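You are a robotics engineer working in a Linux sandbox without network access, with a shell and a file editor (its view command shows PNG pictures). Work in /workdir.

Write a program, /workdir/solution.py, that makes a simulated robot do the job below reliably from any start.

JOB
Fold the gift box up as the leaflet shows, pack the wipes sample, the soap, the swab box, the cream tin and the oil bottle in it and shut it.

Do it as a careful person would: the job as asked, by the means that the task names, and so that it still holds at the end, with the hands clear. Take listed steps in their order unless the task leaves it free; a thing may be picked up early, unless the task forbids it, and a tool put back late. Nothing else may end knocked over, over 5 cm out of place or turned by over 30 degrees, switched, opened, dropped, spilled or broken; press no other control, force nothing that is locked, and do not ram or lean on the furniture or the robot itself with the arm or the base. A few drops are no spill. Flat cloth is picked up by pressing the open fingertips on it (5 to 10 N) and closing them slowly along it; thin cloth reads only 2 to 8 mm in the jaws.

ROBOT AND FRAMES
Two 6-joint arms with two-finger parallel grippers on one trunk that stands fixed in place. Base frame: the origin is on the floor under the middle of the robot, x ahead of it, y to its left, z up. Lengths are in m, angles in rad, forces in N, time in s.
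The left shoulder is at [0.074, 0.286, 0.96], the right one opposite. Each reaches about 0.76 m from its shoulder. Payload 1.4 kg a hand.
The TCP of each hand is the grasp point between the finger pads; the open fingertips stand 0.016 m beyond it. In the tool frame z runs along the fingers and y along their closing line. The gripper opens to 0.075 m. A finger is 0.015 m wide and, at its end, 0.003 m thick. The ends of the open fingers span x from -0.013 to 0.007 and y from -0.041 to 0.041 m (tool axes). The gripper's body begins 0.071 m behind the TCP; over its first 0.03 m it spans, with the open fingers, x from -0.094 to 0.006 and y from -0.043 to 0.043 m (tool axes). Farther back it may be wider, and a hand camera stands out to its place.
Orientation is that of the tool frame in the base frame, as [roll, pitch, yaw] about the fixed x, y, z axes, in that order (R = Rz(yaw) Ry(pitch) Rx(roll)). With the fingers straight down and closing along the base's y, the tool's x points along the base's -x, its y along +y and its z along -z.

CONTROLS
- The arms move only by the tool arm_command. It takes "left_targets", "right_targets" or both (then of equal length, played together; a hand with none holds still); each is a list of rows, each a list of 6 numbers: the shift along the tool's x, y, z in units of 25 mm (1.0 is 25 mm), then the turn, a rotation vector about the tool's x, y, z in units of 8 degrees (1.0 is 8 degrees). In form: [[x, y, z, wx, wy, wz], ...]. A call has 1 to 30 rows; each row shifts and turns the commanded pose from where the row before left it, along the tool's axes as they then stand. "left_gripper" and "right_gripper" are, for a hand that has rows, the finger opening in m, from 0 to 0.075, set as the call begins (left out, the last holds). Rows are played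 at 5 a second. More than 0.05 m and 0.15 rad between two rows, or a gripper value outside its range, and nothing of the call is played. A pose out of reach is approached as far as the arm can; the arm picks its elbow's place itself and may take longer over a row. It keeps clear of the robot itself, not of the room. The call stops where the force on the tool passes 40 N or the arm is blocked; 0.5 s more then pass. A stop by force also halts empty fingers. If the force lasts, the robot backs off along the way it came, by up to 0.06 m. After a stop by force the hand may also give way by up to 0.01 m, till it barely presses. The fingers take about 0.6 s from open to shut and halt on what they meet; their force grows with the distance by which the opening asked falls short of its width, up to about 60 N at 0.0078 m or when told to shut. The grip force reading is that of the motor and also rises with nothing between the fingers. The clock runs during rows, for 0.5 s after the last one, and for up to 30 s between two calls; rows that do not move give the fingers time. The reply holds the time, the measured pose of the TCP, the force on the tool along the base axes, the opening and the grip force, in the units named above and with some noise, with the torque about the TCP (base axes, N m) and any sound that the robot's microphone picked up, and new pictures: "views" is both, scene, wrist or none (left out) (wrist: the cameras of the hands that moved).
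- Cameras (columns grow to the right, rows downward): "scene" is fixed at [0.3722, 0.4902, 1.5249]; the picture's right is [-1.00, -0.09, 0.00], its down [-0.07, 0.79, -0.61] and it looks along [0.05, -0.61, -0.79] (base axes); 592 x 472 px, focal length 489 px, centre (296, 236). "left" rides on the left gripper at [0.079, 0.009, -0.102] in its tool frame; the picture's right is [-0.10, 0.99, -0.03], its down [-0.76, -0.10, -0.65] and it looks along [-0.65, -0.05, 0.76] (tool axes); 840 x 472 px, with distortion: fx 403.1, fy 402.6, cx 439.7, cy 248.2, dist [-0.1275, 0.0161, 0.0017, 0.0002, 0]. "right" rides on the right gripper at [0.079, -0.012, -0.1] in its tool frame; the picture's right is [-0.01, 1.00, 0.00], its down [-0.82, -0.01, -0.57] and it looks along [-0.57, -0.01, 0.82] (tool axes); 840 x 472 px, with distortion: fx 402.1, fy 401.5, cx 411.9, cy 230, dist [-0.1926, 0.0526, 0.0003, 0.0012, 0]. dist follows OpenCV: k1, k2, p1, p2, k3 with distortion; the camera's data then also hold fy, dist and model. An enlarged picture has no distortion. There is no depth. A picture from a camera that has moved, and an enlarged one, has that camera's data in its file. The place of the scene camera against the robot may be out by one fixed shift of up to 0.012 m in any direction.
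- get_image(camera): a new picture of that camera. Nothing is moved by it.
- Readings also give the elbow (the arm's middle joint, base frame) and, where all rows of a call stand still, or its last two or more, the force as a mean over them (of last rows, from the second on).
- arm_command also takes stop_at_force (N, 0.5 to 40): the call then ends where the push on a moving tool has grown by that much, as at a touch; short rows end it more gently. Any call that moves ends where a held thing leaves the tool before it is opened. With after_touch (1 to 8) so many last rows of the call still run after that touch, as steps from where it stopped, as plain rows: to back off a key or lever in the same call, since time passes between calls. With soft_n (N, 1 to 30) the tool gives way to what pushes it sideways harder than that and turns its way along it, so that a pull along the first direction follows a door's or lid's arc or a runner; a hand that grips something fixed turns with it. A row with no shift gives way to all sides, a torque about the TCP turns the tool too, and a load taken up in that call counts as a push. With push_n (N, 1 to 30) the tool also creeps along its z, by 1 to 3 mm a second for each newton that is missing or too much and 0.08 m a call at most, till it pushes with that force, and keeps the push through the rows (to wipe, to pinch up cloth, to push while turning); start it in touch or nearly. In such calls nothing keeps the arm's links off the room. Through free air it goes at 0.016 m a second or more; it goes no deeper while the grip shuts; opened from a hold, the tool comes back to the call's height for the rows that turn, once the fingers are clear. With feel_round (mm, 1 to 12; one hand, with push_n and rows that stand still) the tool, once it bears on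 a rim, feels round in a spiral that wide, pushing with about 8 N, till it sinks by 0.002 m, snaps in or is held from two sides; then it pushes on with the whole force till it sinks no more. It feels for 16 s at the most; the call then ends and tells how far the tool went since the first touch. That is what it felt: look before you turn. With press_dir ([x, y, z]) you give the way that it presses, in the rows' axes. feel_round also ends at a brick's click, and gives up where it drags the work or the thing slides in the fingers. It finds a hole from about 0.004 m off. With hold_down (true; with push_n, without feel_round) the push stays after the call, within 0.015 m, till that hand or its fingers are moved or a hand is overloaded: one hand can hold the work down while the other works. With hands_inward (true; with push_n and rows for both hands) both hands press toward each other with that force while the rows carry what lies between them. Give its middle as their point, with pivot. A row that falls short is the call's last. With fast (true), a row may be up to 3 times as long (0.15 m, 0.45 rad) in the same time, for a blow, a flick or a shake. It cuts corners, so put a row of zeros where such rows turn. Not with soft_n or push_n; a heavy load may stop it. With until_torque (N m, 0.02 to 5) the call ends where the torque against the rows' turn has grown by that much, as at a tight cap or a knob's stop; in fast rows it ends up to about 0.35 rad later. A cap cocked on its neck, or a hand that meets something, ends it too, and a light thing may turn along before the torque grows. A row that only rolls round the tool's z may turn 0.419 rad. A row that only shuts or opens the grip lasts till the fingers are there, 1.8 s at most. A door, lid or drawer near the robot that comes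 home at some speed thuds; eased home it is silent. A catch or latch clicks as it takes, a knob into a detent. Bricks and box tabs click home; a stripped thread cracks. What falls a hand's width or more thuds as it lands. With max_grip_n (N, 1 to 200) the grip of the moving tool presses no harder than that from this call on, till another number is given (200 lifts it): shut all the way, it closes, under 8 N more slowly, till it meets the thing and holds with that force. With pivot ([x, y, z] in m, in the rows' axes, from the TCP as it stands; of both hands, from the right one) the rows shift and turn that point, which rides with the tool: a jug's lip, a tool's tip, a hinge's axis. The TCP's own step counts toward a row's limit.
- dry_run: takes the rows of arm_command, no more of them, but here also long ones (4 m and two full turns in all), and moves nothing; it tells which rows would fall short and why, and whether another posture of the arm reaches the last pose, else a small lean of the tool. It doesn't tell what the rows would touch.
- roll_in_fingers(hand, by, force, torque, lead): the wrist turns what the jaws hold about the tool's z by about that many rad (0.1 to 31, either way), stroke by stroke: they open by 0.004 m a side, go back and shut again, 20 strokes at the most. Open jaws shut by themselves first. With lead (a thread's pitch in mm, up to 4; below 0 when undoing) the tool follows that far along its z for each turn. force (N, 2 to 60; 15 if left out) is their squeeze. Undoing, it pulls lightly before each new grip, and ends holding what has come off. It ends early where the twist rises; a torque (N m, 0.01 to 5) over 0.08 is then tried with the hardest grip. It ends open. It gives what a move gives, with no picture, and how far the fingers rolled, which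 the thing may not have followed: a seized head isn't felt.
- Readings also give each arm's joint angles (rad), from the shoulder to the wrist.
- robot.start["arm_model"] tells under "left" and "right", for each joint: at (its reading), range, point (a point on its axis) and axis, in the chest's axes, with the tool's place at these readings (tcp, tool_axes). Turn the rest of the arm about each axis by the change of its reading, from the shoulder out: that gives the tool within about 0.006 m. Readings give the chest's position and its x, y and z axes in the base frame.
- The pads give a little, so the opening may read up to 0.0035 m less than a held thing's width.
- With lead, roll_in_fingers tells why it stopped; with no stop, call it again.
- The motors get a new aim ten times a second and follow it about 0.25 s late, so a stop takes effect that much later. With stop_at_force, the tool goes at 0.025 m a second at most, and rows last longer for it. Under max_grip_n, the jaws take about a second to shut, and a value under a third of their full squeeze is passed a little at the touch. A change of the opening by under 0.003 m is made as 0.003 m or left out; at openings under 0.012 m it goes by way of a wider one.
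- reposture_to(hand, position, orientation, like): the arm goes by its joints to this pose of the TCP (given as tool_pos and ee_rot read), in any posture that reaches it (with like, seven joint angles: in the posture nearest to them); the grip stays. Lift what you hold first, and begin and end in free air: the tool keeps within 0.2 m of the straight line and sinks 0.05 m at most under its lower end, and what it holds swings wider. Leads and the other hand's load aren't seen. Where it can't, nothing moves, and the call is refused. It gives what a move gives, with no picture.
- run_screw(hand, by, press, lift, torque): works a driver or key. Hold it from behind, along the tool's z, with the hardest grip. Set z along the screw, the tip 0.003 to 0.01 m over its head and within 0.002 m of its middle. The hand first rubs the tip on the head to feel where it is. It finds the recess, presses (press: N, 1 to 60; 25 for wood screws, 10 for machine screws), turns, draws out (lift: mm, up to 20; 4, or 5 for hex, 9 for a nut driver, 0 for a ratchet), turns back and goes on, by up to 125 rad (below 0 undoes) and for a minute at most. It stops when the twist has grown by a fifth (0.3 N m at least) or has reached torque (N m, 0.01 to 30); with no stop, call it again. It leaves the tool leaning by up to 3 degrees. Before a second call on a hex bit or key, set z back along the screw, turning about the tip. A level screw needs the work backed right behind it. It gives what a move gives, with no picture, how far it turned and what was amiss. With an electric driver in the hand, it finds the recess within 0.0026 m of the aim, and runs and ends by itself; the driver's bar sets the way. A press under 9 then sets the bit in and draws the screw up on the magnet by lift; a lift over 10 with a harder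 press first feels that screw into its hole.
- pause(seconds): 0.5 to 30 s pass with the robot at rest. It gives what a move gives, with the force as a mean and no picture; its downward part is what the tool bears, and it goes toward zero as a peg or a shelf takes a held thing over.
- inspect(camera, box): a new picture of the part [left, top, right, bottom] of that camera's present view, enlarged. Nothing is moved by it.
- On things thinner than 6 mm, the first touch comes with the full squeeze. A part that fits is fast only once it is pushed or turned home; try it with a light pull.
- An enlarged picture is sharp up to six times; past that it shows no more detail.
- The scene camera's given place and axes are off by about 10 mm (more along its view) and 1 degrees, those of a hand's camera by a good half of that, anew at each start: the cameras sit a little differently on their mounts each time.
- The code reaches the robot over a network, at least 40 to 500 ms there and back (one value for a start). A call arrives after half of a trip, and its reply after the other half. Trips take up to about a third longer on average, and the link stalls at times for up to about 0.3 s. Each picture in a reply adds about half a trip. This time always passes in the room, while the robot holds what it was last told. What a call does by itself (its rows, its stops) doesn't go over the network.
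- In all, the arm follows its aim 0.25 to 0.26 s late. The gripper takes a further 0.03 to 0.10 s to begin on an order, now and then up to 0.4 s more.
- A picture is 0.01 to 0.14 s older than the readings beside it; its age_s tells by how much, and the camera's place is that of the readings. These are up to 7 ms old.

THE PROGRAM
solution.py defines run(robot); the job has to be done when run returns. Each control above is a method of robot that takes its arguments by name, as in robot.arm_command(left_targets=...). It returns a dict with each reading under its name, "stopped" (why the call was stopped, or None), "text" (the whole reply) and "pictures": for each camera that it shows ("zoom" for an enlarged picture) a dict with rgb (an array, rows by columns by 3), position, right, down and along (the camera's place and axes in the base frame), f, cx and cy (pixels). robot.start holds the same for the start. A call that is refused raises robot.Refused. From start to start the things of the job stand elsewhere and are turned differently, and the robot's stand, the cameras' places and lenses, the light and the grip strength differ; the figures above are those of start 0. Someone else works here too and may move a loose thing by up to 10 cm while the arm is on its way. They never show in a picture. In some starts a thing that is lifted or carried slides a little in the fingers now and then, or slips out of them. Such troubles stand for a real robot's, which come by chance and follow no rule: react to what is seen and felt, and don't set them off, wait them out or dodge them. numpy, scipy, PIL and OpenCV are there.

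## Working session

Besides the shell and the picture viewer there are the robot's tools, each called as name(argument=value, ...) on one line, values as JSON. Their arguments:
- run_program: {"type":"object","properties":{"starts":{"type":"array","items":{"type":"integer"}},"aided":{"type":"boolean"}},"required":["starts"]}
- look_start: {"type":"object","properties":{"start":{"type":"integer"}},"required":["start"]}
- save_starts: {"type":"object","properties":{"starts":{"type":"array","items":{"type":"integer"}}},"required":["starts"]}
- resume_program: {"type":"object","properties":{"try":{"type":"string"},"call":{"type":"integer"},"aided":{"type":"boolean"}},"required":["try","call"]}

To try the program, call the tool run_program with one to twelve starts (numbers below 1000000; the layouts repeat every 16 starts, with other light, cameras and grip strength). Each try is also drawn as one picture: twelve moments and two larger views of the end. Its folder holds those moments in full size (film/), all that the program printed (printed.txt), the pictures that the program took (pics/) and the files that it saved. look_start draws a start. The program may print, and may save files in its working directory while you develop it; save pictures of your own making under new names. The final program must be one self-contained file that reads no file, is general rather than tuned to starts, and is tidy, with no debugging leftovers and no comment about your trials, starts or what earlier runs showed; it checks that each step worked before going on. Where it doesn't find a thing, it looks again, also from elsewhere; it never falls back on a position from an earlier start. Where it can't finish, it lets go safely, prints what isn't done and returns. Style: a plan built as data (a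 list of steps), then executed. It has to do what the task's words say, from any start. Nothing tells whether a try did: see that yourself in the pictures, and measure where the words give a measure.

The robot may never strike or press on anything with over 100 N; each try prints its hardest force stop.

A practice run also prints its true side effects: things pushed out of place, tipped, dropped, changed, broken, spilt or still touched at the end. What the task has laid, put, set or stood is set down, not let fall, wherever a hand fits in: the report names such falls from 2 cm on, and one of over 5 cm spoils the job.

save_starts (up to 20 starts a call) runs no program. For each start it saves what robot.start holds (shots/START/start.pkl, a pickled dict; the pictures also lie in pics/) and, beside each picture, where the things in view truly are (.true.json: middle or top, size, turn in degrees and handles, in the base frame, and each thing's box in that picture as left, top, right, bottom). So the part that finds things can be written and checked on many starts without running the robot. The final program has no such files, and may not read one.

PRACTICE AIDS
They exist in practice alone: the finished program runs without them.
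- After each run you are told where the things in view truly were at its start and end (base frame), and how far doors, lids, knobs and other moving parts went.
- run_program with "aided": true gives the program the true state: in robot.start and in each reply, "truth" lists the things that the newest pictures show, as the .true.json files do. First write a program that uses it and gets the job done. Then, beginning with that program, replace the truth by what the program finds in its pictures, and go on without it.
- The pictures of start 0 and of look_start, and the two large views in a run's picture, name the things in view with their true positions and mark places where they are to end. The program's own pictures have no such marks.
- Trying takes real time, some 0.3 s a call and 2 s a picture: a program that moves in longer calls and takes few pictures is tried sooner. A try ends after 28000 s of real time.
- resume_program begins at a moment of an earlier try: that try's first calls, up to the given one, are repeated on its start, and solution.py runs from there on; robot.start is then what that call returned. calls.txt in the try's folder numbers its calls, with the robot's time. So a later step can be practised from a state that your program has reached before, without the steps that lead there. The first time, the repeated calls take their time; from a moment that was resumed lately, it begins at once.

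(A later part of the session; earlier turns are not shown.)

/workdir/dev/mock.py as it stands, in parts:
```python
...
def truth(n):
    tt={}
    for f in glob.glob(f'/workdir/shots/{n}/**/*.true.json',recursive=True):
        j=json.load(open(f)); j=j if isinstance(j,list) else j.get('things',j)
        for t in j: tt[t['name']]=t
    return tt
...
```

```bash
cd /workdir && ls -la . dev && cat dev/base.py
```

```text
.:
total 36
drwxr-xr-x  7 agent agent 4096 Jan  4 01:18 .
drwxr-xr-x 22 root  root  4096 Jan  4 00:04 ..
drwxr-xr-x  3 agent agent 4096 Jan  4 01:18 dev
drwxr-xr-x  2 agent agent 4096 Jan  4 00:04 pics
drwxr-xr-x 25 agent agent 4096 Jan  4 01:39 runs
drwxr-xr-x 26 agent agent 4096 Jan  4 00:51 shots
-rw-r--r--  1 agent agent  562 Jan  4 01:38 solution.py
drwxr-xr-x  3 agent agent 4096 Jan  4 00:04 start0

dev:
total 72
drwxr-xr-x 3 agent agent 4096 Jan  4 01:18 .
drwxr-xr-x 7 agent agent 4096 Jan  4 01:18 ..
drwxr-xr-x 2 agent agent 4096 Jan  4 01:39 __pycache__
-rw-r--r-- 1 agent agent 1142 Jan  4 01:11 a14.py
-rw-r--r-- 1 agent agent 1583 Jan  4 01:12 a14b.py
-rw-r--r-- 1 agent agent 1100 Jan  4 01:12 a14c.py
-rw-r--r-- 1 agent agent 1260 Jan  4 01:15 a14d.py
-rw-r--r-- 1 agent agent 5866 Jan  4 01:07 base.py
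-rw-r--r-- 1 agent agent 2125 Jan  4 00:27 box.py
-rw-r--r-- 1 agent agent 2540 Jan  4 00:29 fit.py
-rw-r--r-- 1 agent agent 1965 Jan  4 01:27 mock.py
-rwxr-xr-x 1 agent agent  108 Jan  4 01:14 o
-rw-r--r-- 1 agent agent 6413 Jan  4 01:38 ops.py
-rw-r--r-- 1 agent agent 1230 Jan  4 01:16 top.py
-rw-r--r-- 1 agent agent 4325 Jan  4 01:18 work.py
import numpy as np, cv2, pickle
from scipy.spatial.transform import Rotation as Rot, Slerp
np.set_printoptions(precision=4, suppress=True, linewidth=160)
HANDS=('left','right')
def pose(p=(0,0,0),R=None):
    T=np.eye(4); T[:3,3]=p
    if R is not None: T[:3,:3]=R
    return T
def rv(v): return cv2.Rodrigues(np.asarray(v,float))[0]
def rx(d): return rv([np.radians(d),0,0])
def ry(d): return rv([0,np.radians(d),0])
def rz(d): return rv([0,0,np.radians(d)])
def logR(R): return Rot.from_matrix(R).as_rotvec()
def inv(T): return pose(-T[:3,:3].T@T[:3,3],T[:3,:3].T)
def app(T,p): return np.asarray(p,float)@T[:3,:3].T+T[:3,3]
DOWN=np.diag([-1.,1,-1])
def read_pose(r,h): return pose(r[h+'_tool_pos'],Rot.from_euler('xyz',r[h+'_ee_rot']).as_matrix())
def blend(A,B,t): return pose(A[:3,3]*(1-t)+B[:3,3]*t, A[:3,:3]@rv(logR(A[:3,:3].T@B[:3,:3])*t))
class Kin:
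    def __init__(s,start,h):
        m=start['arm_model'][h]; idx=[0,1,3,4,5,6]; s.idx=idx
        c=np.array(start['chest position'])
        s.at=np.array(m['at'])[idx]; s.rng=np.array(m['range'])[idx]
        s.pt=np.array(m['point'])[idx]+c; s.ax=np.array(m['axis'])[idx]; s.ax/=np.linalg.norm(s.ax,axis=1)[:,None]
        s.T0=pose(np.array(m['tcp'])+c,Rot.from_matrix(np.array(m['tool_axes']).T).as_matrix())
    def chain(s,q):
        T=np.eye(4); P=[];A=[]
        for p,a,d in zip(s.pt,s.ax,np.asarray(q)-s.at):
            P.append(app(T,p));A.append(T[:3,:3]@a)
            R=rv(a*d); T=T@pose(p-R@p,R)
        return T@s.T0,np.array(P),np.array(A)
    def fk(s,q): return s.chain(q)[0]
    def jac(s,q):
        T,P,A=s.chain(q); return T,np.vstack([np.cross(A,T[:3,3]-P).T,A.T])
    def ik(s,G,q=None):
        q=np.array(s.at if q is None else q,float)
        for i in range(60):
            T,J=s.jac(q); e=np.r_[G[:3,3]-T[:3,3],0.2*logR(G[:3,:3]@T[:3,:3].T)]; J[3:]*=0.2
            if np.linalg.norm(e)<2e-4: break
            d=J.T@np.linalg.solve(J@J.T+1e-4*np.eye(6),e)
            q=np.clip(q+d*min(1,0.4/np.abs(d).max()),s.rng[:,0],s.rng[:,1])
        return q,np.linalg.norm(e)
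class Cam:
    def __init__(s,p):
        R=np.array([p['right'],p['down'],p['along']]).T
        s.T=pose(p['position'],Rot.from_matrix(R).as_matrix())
        s.K=np.array([[p['f'],0,p['cx']],[0,p.get('fy',p['f']),p['cy']],[0,0,1.]])
        s.dist=np.array(p.get('dist',np.zeros(5)),float); s.rgb=p.get('rgb')
    def proj(s,P,T=None):
        c=app(inv(s.T if T is None else T),P); x=c[...,0]/c[...,2];y=c[...,1]/c[...,2]
        k1,k2,p1,p2,k3=s.dist; r2=np.minimum(x*x+y*y,4); g=1+k1*r2+k2*r2**2+k3*r2**3
        u=x*g+2*p1*x*y+p2*(r2+2*x*x); v=y*g+p1*(r2+2*y*y)+2*p2*x*y
        return np.stack([u*s.K[0,0]+s.K[0,2],v*s.K[1,1]+s.K[1,2]],-1)
    def rays(s,uv):
        n=cv2.undistortPointsIter(np.asarray(uv,float).reshape(-1,1,2),s.K,s.dist,None,None,(3,30,1e-9)).reshape(-1,2)
        return np.c_[n,np.ones(len(n))]@s.T[:3,:3].T
    def on_plane(s,uv,z):
        d=s.rays(uv); return s.T[:3,3]+d*((z-s.T[2,3])/d[:,2])[:,None]
class Bot:
    def __init__(s,robot,cmd=None):
        s.robot=robot; s.r=robot.start; s.log=[]
        s.cmd=cmd or {h:read_pose(s.r,h) for h in HANDS}
        s.truth={}; s.note(robot.start,'start',{})
    def note(s,r,name,kw):
        for t in r.get('truth') or []: s.truth[t['name']]=t
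        if 'left_tool_pos' in r: s.r=r
        with open('log.pkl','ab') as f: pickle.dump(dict(name=name,kw=kw,r=dict(r),cmd={h:s.cmd[h].copy() for h in HANDS}),f)
    def call(s,name,**kw):
        r=getattr(s.robot,name)(**kw); s.note(r,name,kw); return r
    def meas(s,h): return read_pose(s.r,h)
    def move(s,left=None,right=None,speed=0.04,turn=0.12,grip=None,hold=0,**kw):
        goal={h:g for h,g in zip(HANDS,(left,right)) if g is not None}
        for h in (grip or {}): goal.setdefault(h,s.cmd[h])
        n=max(1,max(int(np.ceil(max(np.linalg.norm(g[:3,3]-s.cmd[h][:3,3])/speed,np.linalg.norm(logR(s.cmd[h][:3,:3].T@g[:3,:3]))/turn))) for h,g in goal.items()))
        return s.play({h:[blend(s.cmd[h],g,(i+1)/n) for i in range(n)]+[g]*hold for h,g in goal.items()},grip,**kw)
    def play(s,paths,grip=None,**kw):
        n=len(next(iter(paths.values())))
        views=kw.pop('views',None)
        for a in range(0,n,30):
            args=dict(kw); old=dict(s.cmd)
            for h,P in paths.items():
                rows=[]
                for T in P[a:a+30]:
                    D=inv(s.cmd[h])@T; s.cmd[h]=T
                    rows.append([float(x) for x in np.r_[D[:3,3]/0.025,np.degrees(logR(D[:3,:3]))/8]])
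                args[h+'_targets']=rows
                if grip and h in grip and a==0: args[h+'_gripper']=float(grip[h])
            if views and a+30>=n: args['views']=views
            if getattr(s,'check',False):
                d=s.call('dry_run',**{k:v for k,v in args.items() if k.endswith('_targets')})
                if 'short by' in d['text']: s.cmd=old; raise RuntimeError(d['text'][:250])
            r=s.call('arm_command',**args)
            if any('out of reach' in k for k in r): raise SystemError(str(short(r)))
            if r['stopped']:
                print('STOPPED',r['stopped'])
                for h in HANDS:
                    if h in r['stopped'] or h in paths: s.cmd[h]=s.meas(h)
                break
        return r
    def err(s,h):
        M=s.meas(h);C=s.cmd[h]
        return f"t={s.r['clock']} {h} pos {np.round(M[:3,3]*1000,1)} err {np.round((M[:3,3]-C[:3,3])*1000,1)} rot {np.round(np.degrees(logR(M[:3,:3]@C[:3,:3].T)),1)} F {s.r[h+'_ft_force']} op {s.r[h+'_opening']}"
def load(run):
    import glob
    out=[]
    with open(glob.glob(f'/workdir/runs/{run}*/log.pkl')[0],'rb') as f:
        while True:
            try: out.append(pickle.load(f))
            except EOFError: return out
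def short(r): return [f'{k}: {v}' for k,v in r.items() if 'out of reach' in k or 'sound' in k or 'heard' in k]
```

```bash
cd /workdir && cat dev/work.py dev/ops.py dev/box.py solution.py dev/mock.py dev/o
```

```text
from box import *
KQ=np.array([70,70,65,12,10.5,10.])
D=rz(90)@DOWN      # box frame, camera toward box front, tool y toward box left
TIP=np.array([0,0,0.016])
def cs(a): return np.cos(np.radians(a)),np.sin(np.radians(a))
CAL0={'left':np.array([0,5,9,-53,19,2,-3,4,-1,0,-3,6,-8,-2,3,2,-4,0])/1000,'right':np.array([10,4,8,15,56,-10,-2,3,-1,-11,2,-21,9,5,0,-2,-7,10])/1000}
class Work(Bot):
    def __init__(s,robot,resume=None):
        start=robot.start; cmd=None
        if resume:
            L=load(resume[0]); 
            while 'arm_model' not in L[0]['r'] or L[0]['kw'].get('resume'):
                a,n=L[0]['kw']['resume']; L=load(a)[:n+1]+L[1:]
            start=L[0]['r']; cmd=L[resume[1]]['cmd']
        s.resume=resume
        if resume and hasattr(type(robot),'mock'):
            robot.cmd=dict(cmd); robot.r=dict([e['r'] for e in L[:resume[1]+1] if 'left_tool_pos' in e['r']][-1]); robot.start=robot.r; robot.q={h:np.array(robot.r[h+'_joint angles'])[[0,1,3,4,5,6]] for h in HANDS}
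        Bot.__init__(s,robot,cmd)
        if resume:
            s.r=[e['r'] for e in L[:resume[1]+1] if 'left_tool_pos' in e['r']][-1]
            for e in L[:resume[1]+1]:
                for t in e['r'].get('truth') or []: s.truth[t['name']]=t
        s.kin={h:Kin(start,h) for h in HANDS}; s.scene=Cam(start['pictures']['scene'])
        s.cal=CAL0; s.G={h:pose(s.kin[h].pt[0])@pose(s.cal[h][12:15],rv(s.cal[h][15:18]))@pose(-s.kin[h].pt[0]) for h in HANDS}
        s.out=open('out.txt','w'); s.n=resume[1] if resume else 0; s.locate()
    def note(s,r,name,kw):
        if name=='start': kw=dict(resume=s.resume)
        else: s.n+=1
        Bot.note(s,r,name,kw)
    def P(s,*a): print(*a,file=s.out,flush=True)
    def locate(s):
        b=s.truth['gift box']; s.B=pose([*b['centre'][:2],b['centre'][2]-0.0015],rz(b['yaw']))
    def q(s,h): return np.array(s.r[h+'_joint angles'])[s.kin[h].idx]
    def aim(s,h,p,R,F=(0,0,0),M=(0,0,0),off=TIP):
        T=s.B@pose(np.array(p)/1000,R)@pose(-np.array(off)); K=s.kin[h]
        T=inv(s.G[h])@T; rng=K.rng; K.rng=rng+s.cal[h][:6,None]
        q,e=K.ik(T,s.q(h))
        if e>2e-3: q,e=K.ik(T,[.5,.5,1.2,1,1.57,0])
        K.rng=rng
        if e>2e-3: raise RuntimeError(f'unreachable {h} {p} {e} {q}')
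        _,J=K.jac(q); F=s.B[:3,:3]@F; M=s.B[:3,:3]@M+np.cross(T[:3,:3]@off,F)
        qc=q-s.cal[h][:6]+J.T@np.r_[F,M]/KQ
        if (qc<K.rng[:,0]).any() or (qc>K.rng[:,1]).any(): raise RuntimeError(f'limit {h} {p} {qc}')
        return K.fk(qc)
    def go(s,h,p,R,F=(0,0,0),M=(0,0,0),off=TIP,g=None,say=False,**kw):
        r=s.move(**{h:s.aim(h,p,R,F,M,off)},grip=None if g is None else {h:g},**kw)
        if short(r): s.P(short(r))
        if any('out of reach' in k for k in r): raise RuntimeError(short(r))
        if say: s.say(h,np.round(p).astype(int),off)
        return r
    def true(s,h): return inv(s.B)@s.G[h]@s.kin[h].fk(s.q(h)+s.cal[h][:6])
    def at(s,h,off=TIP): return app(s.true(h),off)*1000
    def goj(s,h,p,R,g=None,off=TIP,**kw): return s.movej(h,s.kin[h].ik(s.aim(h,p,R,off=off),[.5,.5,1.2,1,1.57,0])[0],grip=g,**kw)
    def say(s,h,tag='',off=TIP):
        F=-s.B[:3,:3].T@s.r.get(h+'_mean force',s.r[h+'_ft_force'])
        extra=[l for l in s.r['text'].split('\n') if not l.startswith(('left_','right_','clock','chest','left joints','right joints'))]
        z=-s.true(h)[:3,2]
        s.P(s.n,tag,np.round(s.at(h,off),1),'lean',np.round(np.degrees(np.arctan2(z[:2],z[2]))).astype(int),'F',np.round(F).astype(int),f"o{s.r[h+'_opening']*1000:.1f} g{s.r[h+'_grip_force']:.0f}",tr(s.r).replace('tilt 0 ',''),*extra)
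    def ang(s,n): return s.truth['gift box '+TRUE[n]]['now']
    def zoom(s,p,w=90):
        u=s.scene.proj(app(s.B,np.array(p)/1000)); return s.call('inspect',camera='scene',box=[int(u[0]-w),int(u[1]-w*.8),int(u[0]+w),int(u[1]+w*.8)])
    def movej(s,h,q1,grip=None,hold=0,**kw):
        K=s.kin[h]; q0,_=K.ik(s.cmd[h],s.q(h)); n=1
        while True:
            P=[K.fk(q0+(q1-q0)*(i+1)/n) for i in range(n)]
            if all(np.linalg.norm((inv(a)@b)[:3,3])<.045 and np.linalg.norm(logR((inv(a)@b)[:3,:3]))<.14 for a,b in zip([s.cmd[h]]+P,P)): break
            n+=1
        return s.play({h:P+P[-1:]*hold},None if grip is None else {h:grip},**kw)
    def park(s,h): return s.movej(h,np.array([-1.1,0.1,1.7,1.3,1.57,0]))
from work import *
def hinge(b,name,along,ang=None):
    """frame on the crease: x out along the parent's plane, z the parent's inner normal (mm)"""
    par,p,a,_=PANELS[name]; a=np.r_[a,0.]
    F=frames(ang or {})[par].copy(); F[:3,3]*=1000
    return pose([0,0,1.5])@F@pose(np.r_[p,0]+np.abs(a)*along,np.c_[np.cross([0,0,1],a),-a,[0,0,1]])
def goH(b,h,H,p,R,F=(0,0,0),M=(0,0,0),**k): return b.go(h,app(H,p),H[:3,:3]@R,H[:3,:3]@F,H[:3,:3]@M,**k)
def pathH(b,h,H,keys,g=None,tag='',rate=5.7,speed=.02,**k):
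    T=[b.aim(h,app(H,q['p']),H[:3,:3]@q['R'],H[:3,:3]@q.get('F',(0,0,0)),H[:3,:3]@q.get('M',(0,0,0)),off=q.get('off',TIP)) for q in keys]
    P=[];A=b.cmd[h]
    for G in T:
        n=int(np.ceil(max(1e-3,np.linalg.norm(G[:3,3]-A[:3,3])/speed,np.linalg.norm(logR(A[:3,:3].T@G[:3,:3]))/np.radians(rate)))); P+=[blend(A,G,(i+1)/n) for i in range(n)]; A=G
    r=b.play({h:P},None if g is None else {h:g},**k); b.say(h,tag,keys[-1].get('off',TIP)); return r
def pinch(b,h,name,L,a,top,flip=0,H_=14,N=16,along=0):
    b.locate(); H=hinge(b,name,along); a0=max(b.ang(name),20 if top>60 else 0); Z=rz(180*flip); sg=1-2*flip
    op=min(75,a+L*cs(a0)[0]+8); off=lambda o:np.array([0,sg*(o/2+1),16])/1000; A=[-a,0,1.5]
    goH(b,h,H,[-a,0,55],ry(3)@D@Z,g=op/1000,off=off(op),max_grip_n=200)
    pathH(b,h,H,[dict(p=[-a,0,z],R=ry(4.5)@D@Z,F=(0,0,-f),off=off(op)) for z,f in((15,0),(8,0),(4,0),(1.5,2),(1.5,6),(1.5,11),(1.5,N))],tag='down')
    e=L*cs(a0)[1]+1.5; keys=[]
    for al in np.linspace(a0,top,14):
        x,z=a+L*cs(al)[0],L*cs(al)[1]-1.5; d=np.hypot(x,z); o=np.sqrt(d*d-e*e); lean=np.degrees(np.arctan2(z,x)-np.arctan2(e,o))
        keys.append(dict(p=A,R=ry(-lean)@D@Z,F=(0,0,-N),M=(0,-.15*min(1,(al-a0)/20),0),off=off(o)))
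    keys[0]['R']=ry(4.5)@D@Z
    pathH(b,h,H,keys[:1]*6,g=0,max_grip_n=H_,tag='bite')
    for i in (1,5,9): pathH(b,h,H,keys[i:i+4+(i==9)],tag='roll',rate=1.1 if a0<5 else 3)
    o=b.r[h+'_opening']*1000
    pathH(b,h,H,[dict(keys[-1],M=(0,0,0),F=(0,0,-f),off=off(o)) for f in (10,5,2)],tag='ease')
    pathH(b,h,H,[dict(keys[-1],M=(0,0,0),F=(0,0,0),p=[-a,0,z],off=off(o)) for z in (5,10,15,20)]+[dict(p=[-a,0,55],R=D@Z,off=off(o))],g=.075,tag='off')
def twist(b,h,name,r,a0,a1,along=0,flip=0,tilt=0,M=.18,N=3,op=50,G=30,ang=None,pre=45,wait=0):
    b.locate(); H=hinge(b,name,along,ang); Z=ry(tilt)@rz(180*flip); dn=H[:3,:3].T@[0,0,-1]
    key=lambda a,m=0,n=0,back=0:dict(p=ry(-a)@[r,0,0],R=ry(90-a)@D@Z,M=(0,-m,0),F=dn*n,off=TIP+[0,0,back/1000])
    k=key(a0,back=pre); b.goj(h,app(H,k['p']),H[:3,:3]@k['R'],g=op/1000,off=k['off'],max_grip_n=200)
    pathH(b,h,H,[key(a0,back=10),key(a0)],tag='in')
    pathH(b,h,H,[key(a0)]*6,g=0,max_grip_n=G,tag='grip')
    pathH(b,h,H,[key(a0,0,N)]+[key(a,M*min(1,(a-a0)/20),N) for a in np.linspace(a0,a1,16)],tag='twist')
    if wait: b.call('pause',seconds=wait); b.say(h,'held')
    pathH(b,h,H,[key(a1-d,M*(1-d/24),N*(1-d/24)) for d in (6,12,18,24)],tag='back')
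    pathH(b,h,H,[key(a1-24)]*3+[key(a1-24,back=pre)],g=.02,tag='off')

def need(b,ok):
    if not ok and not hasattr(type(b.robot),'mock'): raise SystemExit
def nip(b,h,name,L=45,a=5,flip=0,N=14,along=0,top=27,G=10):
    b.locate(); H=hinge(b,name,along); Z=rz(180*flip); sg=1-2*flip
    op=min(75,a+L+6); off=lambda o:np.array([0,sg*(o/2+1),16])/1000; A=[-a,0,1.5]
    goH(b,h,H,[-a,0,30],ry(3)@D@Z,g=op/1000,off=off(op),max_grip_n=200)
    pathH(b,h,H,[dict(p=[-a,0,z],R=ry(5)@D@Z,F=(-f*.15,0,-f),off=off(op)) for z,f in((15,0),(8,0),(4,0),(1.5,2),(1.5,6),(1.5,11),(1.5,N))],tag='down')
    k=lambda l,o:dict(p=A,R=ry(-l)@D@Z,F=(-N*.2,0,-N),M=(0,-.15*np.clip(l/15,0,1),0),off=off(o))
    pathH(b,h,H,[k(-5.5,a+L-3)]*6,g=0,max_grip_n=G,tag='bite')
    o=max(b.r[h+'_opening']*1000,40)
    for l in np.r_[8,14,19,top]:
        pathH(b,h,H,[k(l,o)],tag='roll',rate=.7 if l<20 else 1.5)
        if b.r[h+'_grip_force']<3: break
    K=k(l,o); ok=l==top and b.r[h+'_grip_force']>3
    pathH(b,h,H,[dict(K,M=(0,0,0),F=(0,0,-f)) for f in (N,12,7,3,0)]+[dict(K,M=(0,0,0),F=(0,0,0),p=np.add(K['p'],[0,0,z])) for z in (5,10,30)],g=op/1000,tag='off')
    return ok
def earnip(b,h,name,flip=0,N=11,top=32,G=7):
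    b.locate(); s=-1 if name[-1]=='L' else 1; L,a=(57.6,10) if name[0]=='f' else (51.6,16)
    H=hinge(b,name,s*143); Z=rz(180*flip); sg=1-2*flip
    op=min(75,a+L+6); off=lambda o:np.array([0,sg*(o/2+1),16])/1000; A=[-a,0,1.5]
    b.goj(h,app(H,[-a,0,35]),H[:3,:3]@ry(3)@D@Z,g=op/1000,off=off(op),max_grip_n=200)
    pathH(b,h,H,[dict(p=[-a,0,z],R=ry(3.8)@D@Z,F=(-f*.15,0,-f),off=off(op)) for z,f in((15,0),(8,0),(4,0),(1.5,2),(1.5,6),(1.5,N))],tag='down')
    k=lambda l,o:dict(p=A,R=ry(-l)@D@Z,F=(-N*.2,0,-N),M=(0,-.06*np.clip(l/15,0,1),0),off=off(o))
    pathH(b,h,H,[k(-3.8,a+L-3)]*6,g=0,max_grip_n=G,tag='bite')
    for l in np.r_[8,16,24,top]:
        o=max(b.r[h+'_opening']*1000,40)
        pathH(b,h,H,[k(l,o)],tag='roll',rate=1.2)
        if b.r[h+'_opening']<.045: break
    K=k(l,o); ok=b.r[h+'_opening']>.045
    pathH(b,h,H,[dict(K,M=(0,0,0),F=(0,0,-f)) for f in (N,7,3,0)]+[dict(K,M=(0,0,0),F=(0,0,0),p=np.add(K['p'],[0,0,z])) for z in (5,10,40)],g=.075,max_grip_n=200,tag='off')
    return ok
def lean_tool(az,l,flip):
    return rz(az)@ry(l)@D@rz(180*flip)
def earlift(b,h,name,flip=0,psi=27,l=55,a1=115,depth=13):
    b.locate(); s=-1 if name[-1]=='L' else 1; e=-1 if name[0]=='f' else 1; side='side'+name[-1]
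    H=hinge(b,side,0); sg=1-2*flip; az=psi*e*s; R=lean_tool(az,l,flip); d=rz(az)@[1,0,0]; op=24
    edge=np.array([38.5,e*s*(107 if e<0 else 101),-1.5]); low=np.array([0,-sg*(op/2+2),16])/1000
    key=lambda t,z:dict(p=edge+d*t+[0,0,z],R=R,off=low)
    b.goj(h,app(H,key(25,50)['p']),H[:3,:3]@R,g=op/1000,off=low)
    pathH(b,h,H,[key(20,20),key(15,4),key(10,1.5),key(10,1.5)],tag='low')
    pathH(b,h,H,[key(-depth,1.5)],speed=.005,tag='under')
    n=R[:,1]*np.sign(R[2,1]); a0=np.degrees(np.arctan2(-n[0],n[2])); t=edge-d*depth; ear=np.arcsin(abs(n[1])); t[2]=(abs(t[1])-60.7)*np.tan(ear)
    k=lambda a,m=0,f=0:dict(p=ry(-a)@t,R=ry(a0-a)@R,M=(0,-m,0),F=(0,0,-f))
    pathH(b,h,H,[k(a0,.1)],g=0,speed=.004,max_grip_n=40,tag='close'); pathH(b,h,H,[k(a0,.15)]*3,tag='closed')
    for A in (np.linspace(a0,70,8),np.linspace(75,a1,9)): pathH(b,h,H,[k(a,.2,1.) for a in A],tag='twist')
    pathH(b,h,H,[k(a1-x,.2*(1-x/24),1-x/24) for x in (6,12,18,24)],tag='back')
    pathH(b,h,H,[k(a1-24)]*3+[dict(k(a1-24),off=TIP+[0,0,.045])],g=.02,tag='off')
from base import *
def sym(h): return [(x,y) for x,y in h]+[(-x,y) for x,y in h[::-1]]
PANELS={ # name: parent, hinge point, axis, outline (mm)
 'base':(None,None,None,sym([(121.5,-64),(121.5,64)])),
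 'front':('base',(0,-64),(-1,0),sym([(123,-109.1),(123,-68.4),(121.5,-64)])),
 'top':('front',(0,-109.1),(-1,0),sym([(118.5,-115.9),(118.8,-109.1)])),
 'inner':('top',(0,-115.9),(-1,0),sym([(49.5,-157.6),(51.4,-160.4),(82.8,-160.4),(84.4,-157.6),(115.9,-157.6),(118.5,-115.9)])),
 'back':('base',(0,64),(1,0),sym([(121.6,64),(121.6,109.2)])),
 'lid':('back',(0,109.2),(1,0),sym([(117.8,109.2),(117.8,227.2)])),
 'flap':('lid',(0,227.2),(1,0),sym([(112.4,227.2),(100.7,263.2)])),
}
for n,s in (('L',-1),('R',1)):
    m=lambda P:[(s*x,y) for x,y in P][::s]
    PANELS['side'+n]=('base',(s*121.5,0),(0,-s),m([(121.5,-60.7),(166.6,-60.7),(166.6,60.7),(121.5,60.7)]))
    PANELS['fear'+n]=('side'+n,(0,-60.7),(-1,0),m([(124.9,-60.7),(124.9,-118.3),(154.7,-118.3),(164.7,-98.3),(164.7,-60.7)]))
    PANELS['bear'+n]=('side'+n,(0,60.7),(1,0),m([(124.9,60.7),(164.8,60.7),(164.8,92.4),(155.2,112.3),(124.9,112.3)]))
    PANELS['wing'+n]=('lid',(s*117,0),(0,-s),m([(117.8,114.9),(124.9,116.5),(132.1,121.4),(142.7,133.7),(154.1,156),(154.1,205.8),(117.8,220.2)]))
TRUE={'front':'front wall','top':'wall top','inner':'inner wall','back':'back wall','lid':'lid','flap':'lid flap','sideL':'left side','sideR':'right side','fearL':'left front ear','fearR':'right front ear','bearL':'left back ear','bearR':'right back ear','wingL':'left lid wing','wingR':'right lid wing'}
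def frames(ang):
    F={}
    for n,(par,p,a,_) in PANELS.items():
        if par is None: F[n]=np.eye(4); continue
        p=np.r_[p,0]/1000; R=rv(np.r_[a,0]*np.radians(ang.get(n,0))); F[n]=F[par]@pose(p-R@p,R)
    return F
def tr(r):
    d={t['name']:t for t in r.get('truth') or []}
    s=' '.join(f"{k}={d['gift box '+v]['now']:.0f}" for k,v in TRUE.items() if 'gift box '+v in d and abs(d['gift box '+v]['now'])>0.5)
    b=d.get('gift box')
    return (f"box {np.round(np.array(b['centre'])*1000).astype(int)} {b['yaw']:.0f} tilt {b['tilt']} " if b else '')+s
import sys; sys.path.insert(0,'/workdir/dev')
from ops import *
def run(robot):
    b=Work(robot); h='left'; I=np.eye(4)
    b.goj(h,[-145,0,60],D)
    for i in range(2):
        if earnip(b,h,'fearL',flip=0,top=30): break
    need(b,b.ang('fearL')>8)
    earlift(b,h,'fearL',flip=1); need(b,b.ang('sideL')>40)
    twist(b,h,'sideL',20,80,110,flip=1)
    twist(b,h,'sideL',20,80,110,flip=1,wait=5)
    twist(b,h,'sideL',20,80,122,flip=1)
    ang={'sideL':max(80,b.ang('sideL'))}
    twist(b,h,'fearL',24,10,85,along=-140,tilt=-90,flip=1,M=.06,N=4,op=30,ang=ang)
"""kinematic stand-in for the robot: python mock.py [start]"""
import sys,os,runpy,json,glob
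sys.path.insert(0,'/workdir/dev')
from base import *
def truth(n):
    tt={}
    for f in glob.glob(f'/workdir/shots/{n}/**/*.true.json',recursive=True):
        j=json.load(open(f)); j=j if isinstance(j,list) else j.get('things',j)
        for t in j: tt[t['name']]=t
    return tt
class Mock:
    mock=True
    class Refused(Exception): pass
    def __init__(s,n):
        s.start=pickle.load(open(f'/workdir/shots/{n}/start.pkl','rb')); s.start['truth']=list(truth(n).values()); s.r=dict(s.start)
        s.K={h:Kin(s.start,h) for h in HANDS}; s.cmd={h:read_pose(s.r,h) for h in HANDS}; s.q={h:s.K[h].at for h in HANDS}; s.t=0; s.n=0
    def arm_command(s,**k):
        r=dict(s.r,text='',stopped=None,pictures={})
        for h in HANDS:
            rows=k.get(h+'_targets')
            if rows is None: continue
            assert 1<=len(rows)<=30
            for w in rows:
                w=np.array(w); assert np.linalg.norm(w[:3])<=2 and np.radians(np.linalg.norm(w[3:])*8)<=.15,w
                s.cmd[h]=s.cmd[h]@pose(w[:3]*.025,rv(np.radians(w[3:]*8))); s.q[h],e=s.K[h].ik(s.cmd[h],s.q[h]); assert e<3e-3,(h,e,s.q[h])
            n=len(rows); r[h+'_tool_pos']=list(s.cmd[h][:3,3]); r[h+'_ee_rot']=list(Rot.from_matrix(s.cmd[h][:3,:3]).as_euler('xyz')); r[h+'_joint angles']=list(np.insert(s.q[h],2,0))
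            if h+'_gripper' in k: r[h+'_opening']=k[h+'_gripper']
        s.t+=n*.2+.8; s.n+=1; r['clock']=s.t; s.r=r; return r
    def dry_run(s,**k): return dict(text='every row is in reach')
    def inspect(s,**k): return dict(text='')
    get_image=inspect
    def pause(s,**k): return s.r
if __name__=='__main__':
    os.makedirs('/tmp/mock',exist_ok=True); os.chdir('/tmp/mock'); os.system('rm -f log.pkl')
    m=Mock(int(sys.argv[1]) if len(sys.argv)>1 else 0); runpy.run_path('/workdir/solution.py')['run'](m); print('ok',m.n,'calls',round(m.t),'s')
#!/bin/bash
cd /workdir/runs; cd $(ls -d * | tail -1); pwd; sed -E 's/ +/ /g; s/\[ /[/g; s/ \]/]/g' out.txt
```

View /workdir/start0/pics/000_scene.png

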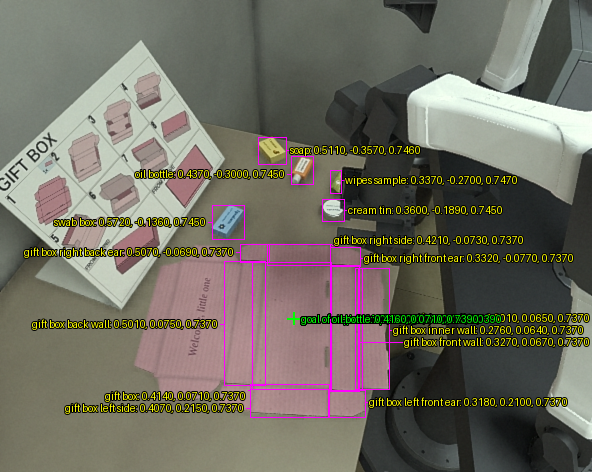

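```bash
cd /workdir && cat dev/top.py dev/fit.py; ls pics runs shots/0 shots/0/*; python - <<'E'
import sys; sys.path.insert(0,'dev')
from mock import *
t=truth(0)
for k in list(t)[:30]: 
    if k in('gift box','gift box lid','soap','gift box inner wall') or 'gift' not in k and k not in('soap','swab box','cream tin','oil bottle','wipes sample'): print(t[k])
E
```

```text
from work import *
import json,glob,sys
def top(n,S=330):
    s=pickle.load(open(f'/workdir/shots/{n}/start.pkl','rb')); tt={}
    for f in glob.glob(f'/workdir/shots/{n}/**/*.true.json',recursive=True):
        j=json.load(open(f)); j=j if isinstance(j,list) else j.get('things',j)
        for t in j: tt[t['name']]=t
    z=tt['gift box']['centre'][2]
    W,H=int(1.25*S),int(.85*S); u,v=np.meshgrid(np.arange(W),np.arange(H)); P=np.stack([.92-v/S,.72-u/S,0*u+z],-1)
    c=Cam(s['pictures']['scene']); uv=c.proj(P).astype(np.float32); im=cv2.remap(c.rgb[:,:,::-1],uv[...,0],uv[...,1],cv2.INTER_LINEAR)
    px=lambda p:(int((.72-p[1])*S),int((.92-p[0])*S))
    for x in (.2,.4,.6,.8):
        for y in (-.4,-.2,0,.2,.4,.6): cv2.drawMarker(im,px((x,y)),(0,255,255) if y else (0,0,255),0,5)
    for k,t in tt.items():
        if not k.startswith('gift'): cv2.circle(im,px(t['centre']),4,(255,0,0),1)
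    cv2.putText(im,f"{n} yaw {tt['gift box']['yaw']:.0f}",(4,14),0,.5,(255,255,255),1); return im,tt
if __name__=='__main__':
    R=[top(n) for n in range(16)]; I=[r[0] for r in R]; print({k for r in R for k in r[1] if not k.startswith('gift')})
    cv2.imwrite('/tmp/a.png',np.vstack([np.hstack(I[i:i+4]) for i in range(0,16,4)]))
from box import *
from scipy.optimize import least_squares
HALF=[(49.5,-157.6),(51.4,-160.4),(82.8,-160.4),(84.4,-157.6),(115.9,-157.6),(118.5,-118.3),(154.7,-118.3),(164.7,-98.3),(164.7,-60.7),(166.6,-60.7),(166.6,60.7),(164.8,60.7),(164.8,92.4),(155.2,112.3),(118,112.3),(117.8,114.9),(124.9,116.5),(132.1,121.4),(142.7,133.7),(154.1,156),(154.1,205.8),(117.8,220.2),(117.8,227.2),(112.4,227.2),(100.7,263.2)]
OUT=np.array(sym(HALF))/1000
def samples(poly,step=0.005,margin=0.002):
    P=[];N=[]
    for a,b in zip(poly,np.roll(poly,-1,0)):
        L=np.linalg.norm(b-a); d=(b-a)/L
        if L<2.5*margin: continue
        for t in np.linspace(margin,L-margin,max(2,int(L/step))): P.append(a+d*t);N.append([d[1],-d[0]])
    return np.array(P),np.array(N)
def pinkness(rgb):
    l=np.log(cv2.GaussianBlur(rgb.astype(np.float32),(0,0),0.8)+25)
    return l[...,0]+l[...,2]-2*l[...,1]
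def sample(im,uv):
    uv=uv.astype(np.float32); return cv2.remap(im,uv[...,0],uv[...,1],cv2.INTER_LINEAR,borderMode=cv2.BORDER_CONSTANT,borderValue=np.nan)
def fit_flat(c,B,T=None,draw=None):
    """camera pose given box pose B (z = top face)"""
    P,N=samples(OUT); P=app(B,np.c_[P,np.zeros(len(P))]); N=np.c_[N,np.zeros(len(N))]@B[:3,:3].T
    m=pinkness(c.rgb); g=cv2.GaussianBlur(c.rgb.astype(np.float32).mean(2),(0,0),1); T=c.T.copy() if T is None else T.copy()
    for rng in (40,30,20,12,8,5,4):
        uv=c.proj(P,T); tang=c.proj(P+np.cross([0,0,1],N)*1e-3,T)-uv; n=np.c_[tang[:,1],-tang[:,0]]; n/=np.linalg.norm(n,axis=1)[:,None]
        n*=np.sign(((c.proj(P+N*1e-3,T)-uv)*n).sum(1))[:,None]
        s=np.arange(-rng-3,rng+3.1,0.5); L=uv[:,None]+n[:,None]*s[None,:,None]
        v=sample(m,L); d=(v[:,:-12]+v[:,2:-10]+v[:,4:-8]-v[:,8:-4]-v[:,10:-2]-v[:,12:])/3; d=np.nan_to_num(d)
        k=d.argmax(1); hit=uv+n*s[6:-6][k][:,None]
        cz=app(inv(T),P)
        ok=(d.max(1)>0.15)&(cz[:,2]>0.02)&(np.hypot(cz[:,0],cz[:,1])<1.6*cz[:,2])&(sample(g,(hit+n*12)[None])[0]>0.5*sample(g,(hit-n*4)[None])[0])
        def res(x):
            U=T@pose(x[:3],rv(x[3:])); return np.r_[((c.proj(P[ok],U)-hit[ok])*n[ok]).sum(1),x[:3]*20,x[3:]*2]
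        o=least_squares(res,np.zeros(6),loss='cauchy',f_scale=rng/6); T=T@pose(o.x[:3],rv(o.x[3:]))
    if draw:
        im=c.rgb[:,:,::-1].copy()
        for p in c.proj(P): cv2.circle(im,tuple(np.round(p).astype(int)),1,(255,0,0),-1)
        for p in c.proj(P[ok],T): cv2.circle(im,tuple(np.round(p).astype(int)),1,(0,255,0),-1)
        draw.append(im)
    return T,ok.sum(),np.median(np.abs(o.fun[:-6]))
shots/0/start.pkl

pics:

runs:
002_start1
003_start0
004_start0
005_start0
006_start0
007_start0
008_start0
010_start0
011_start0
012_start0
013_start0
014_start0
015_start0
016_start0
017_start0
018_start0
019_start0
020_start0
021_start0
022_start0
023_start0
024_start0
025_start0

shots/0:
pics
start.pkl

shots/0/pics:
000_left.json
000_left.png
000_left.true.json
000_right.json
000_right.png
000_right.true.json
000_scene.json
000_scene.png
000_scene.true.json
{'name': 'gift box', 'centre': [0.414, 0.071, 0.737], 'size': [0.243, 0.128, 0.003], 'yaw': -87.0, 'tilt': 0, 'foot_top_z': [0.736, 0.739], 'box': [348, 109, 633, 257]}
{'name': 'soap', 'centre': [0.511, -0.357, 0.746], 'size': [0.06, 0.04, 0.02], 'yaw': 128.0, 'tilt': 0, 'foot_top_z': [0.736, 0.756], 'box': [126, 274, 178, 322]}
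{'name': 'gift box inner wall', 'centre': [0.276, 0.064, 0.737], 'handles': [[0.262, 0.063, 0.737]], 'moves': 'turns', 'axis': [-0.05, 1.0, 0.0], 'pivot': [0.298, 0.065, 0.737], 'now': 0.0, 'shut_open': [90.0, 0.0], 'box': [317, -11, 643, 102]}
```

```bash
cd /workdir/dev && python top.py && cd ../runs && ls 025* 025*/film | head -40; cat 025*/calls.txt | cut -c1-200 | head
```

```text
{'oil bottle', 'soap', 'cream tin', 'wipes sample', 'swab box'}
025_start0:
calls.txt
film
film.png
log.pkl
out.txt
pics
printed.txt
solution.py

025_start0/film:
00_0s.png
01_0s.png
02_7s.png
03_7s.png
04_7s.png
05_13s.png
06_13s.png
07_18s.png
08_18s.png
09_18s.png
10_22s.png
11_22s.png
1 2.0 s arm_command
2 5.0 s arm_command
3 7.0 s arm_command
4 8.8 s arm_command
5 11.0 s arm_command
6 12.8 s arm_command
7 14.5 s arm_command
8 15.9 s arm_command
9 18.1 s arm_command
10 21.9 s arm_command
```

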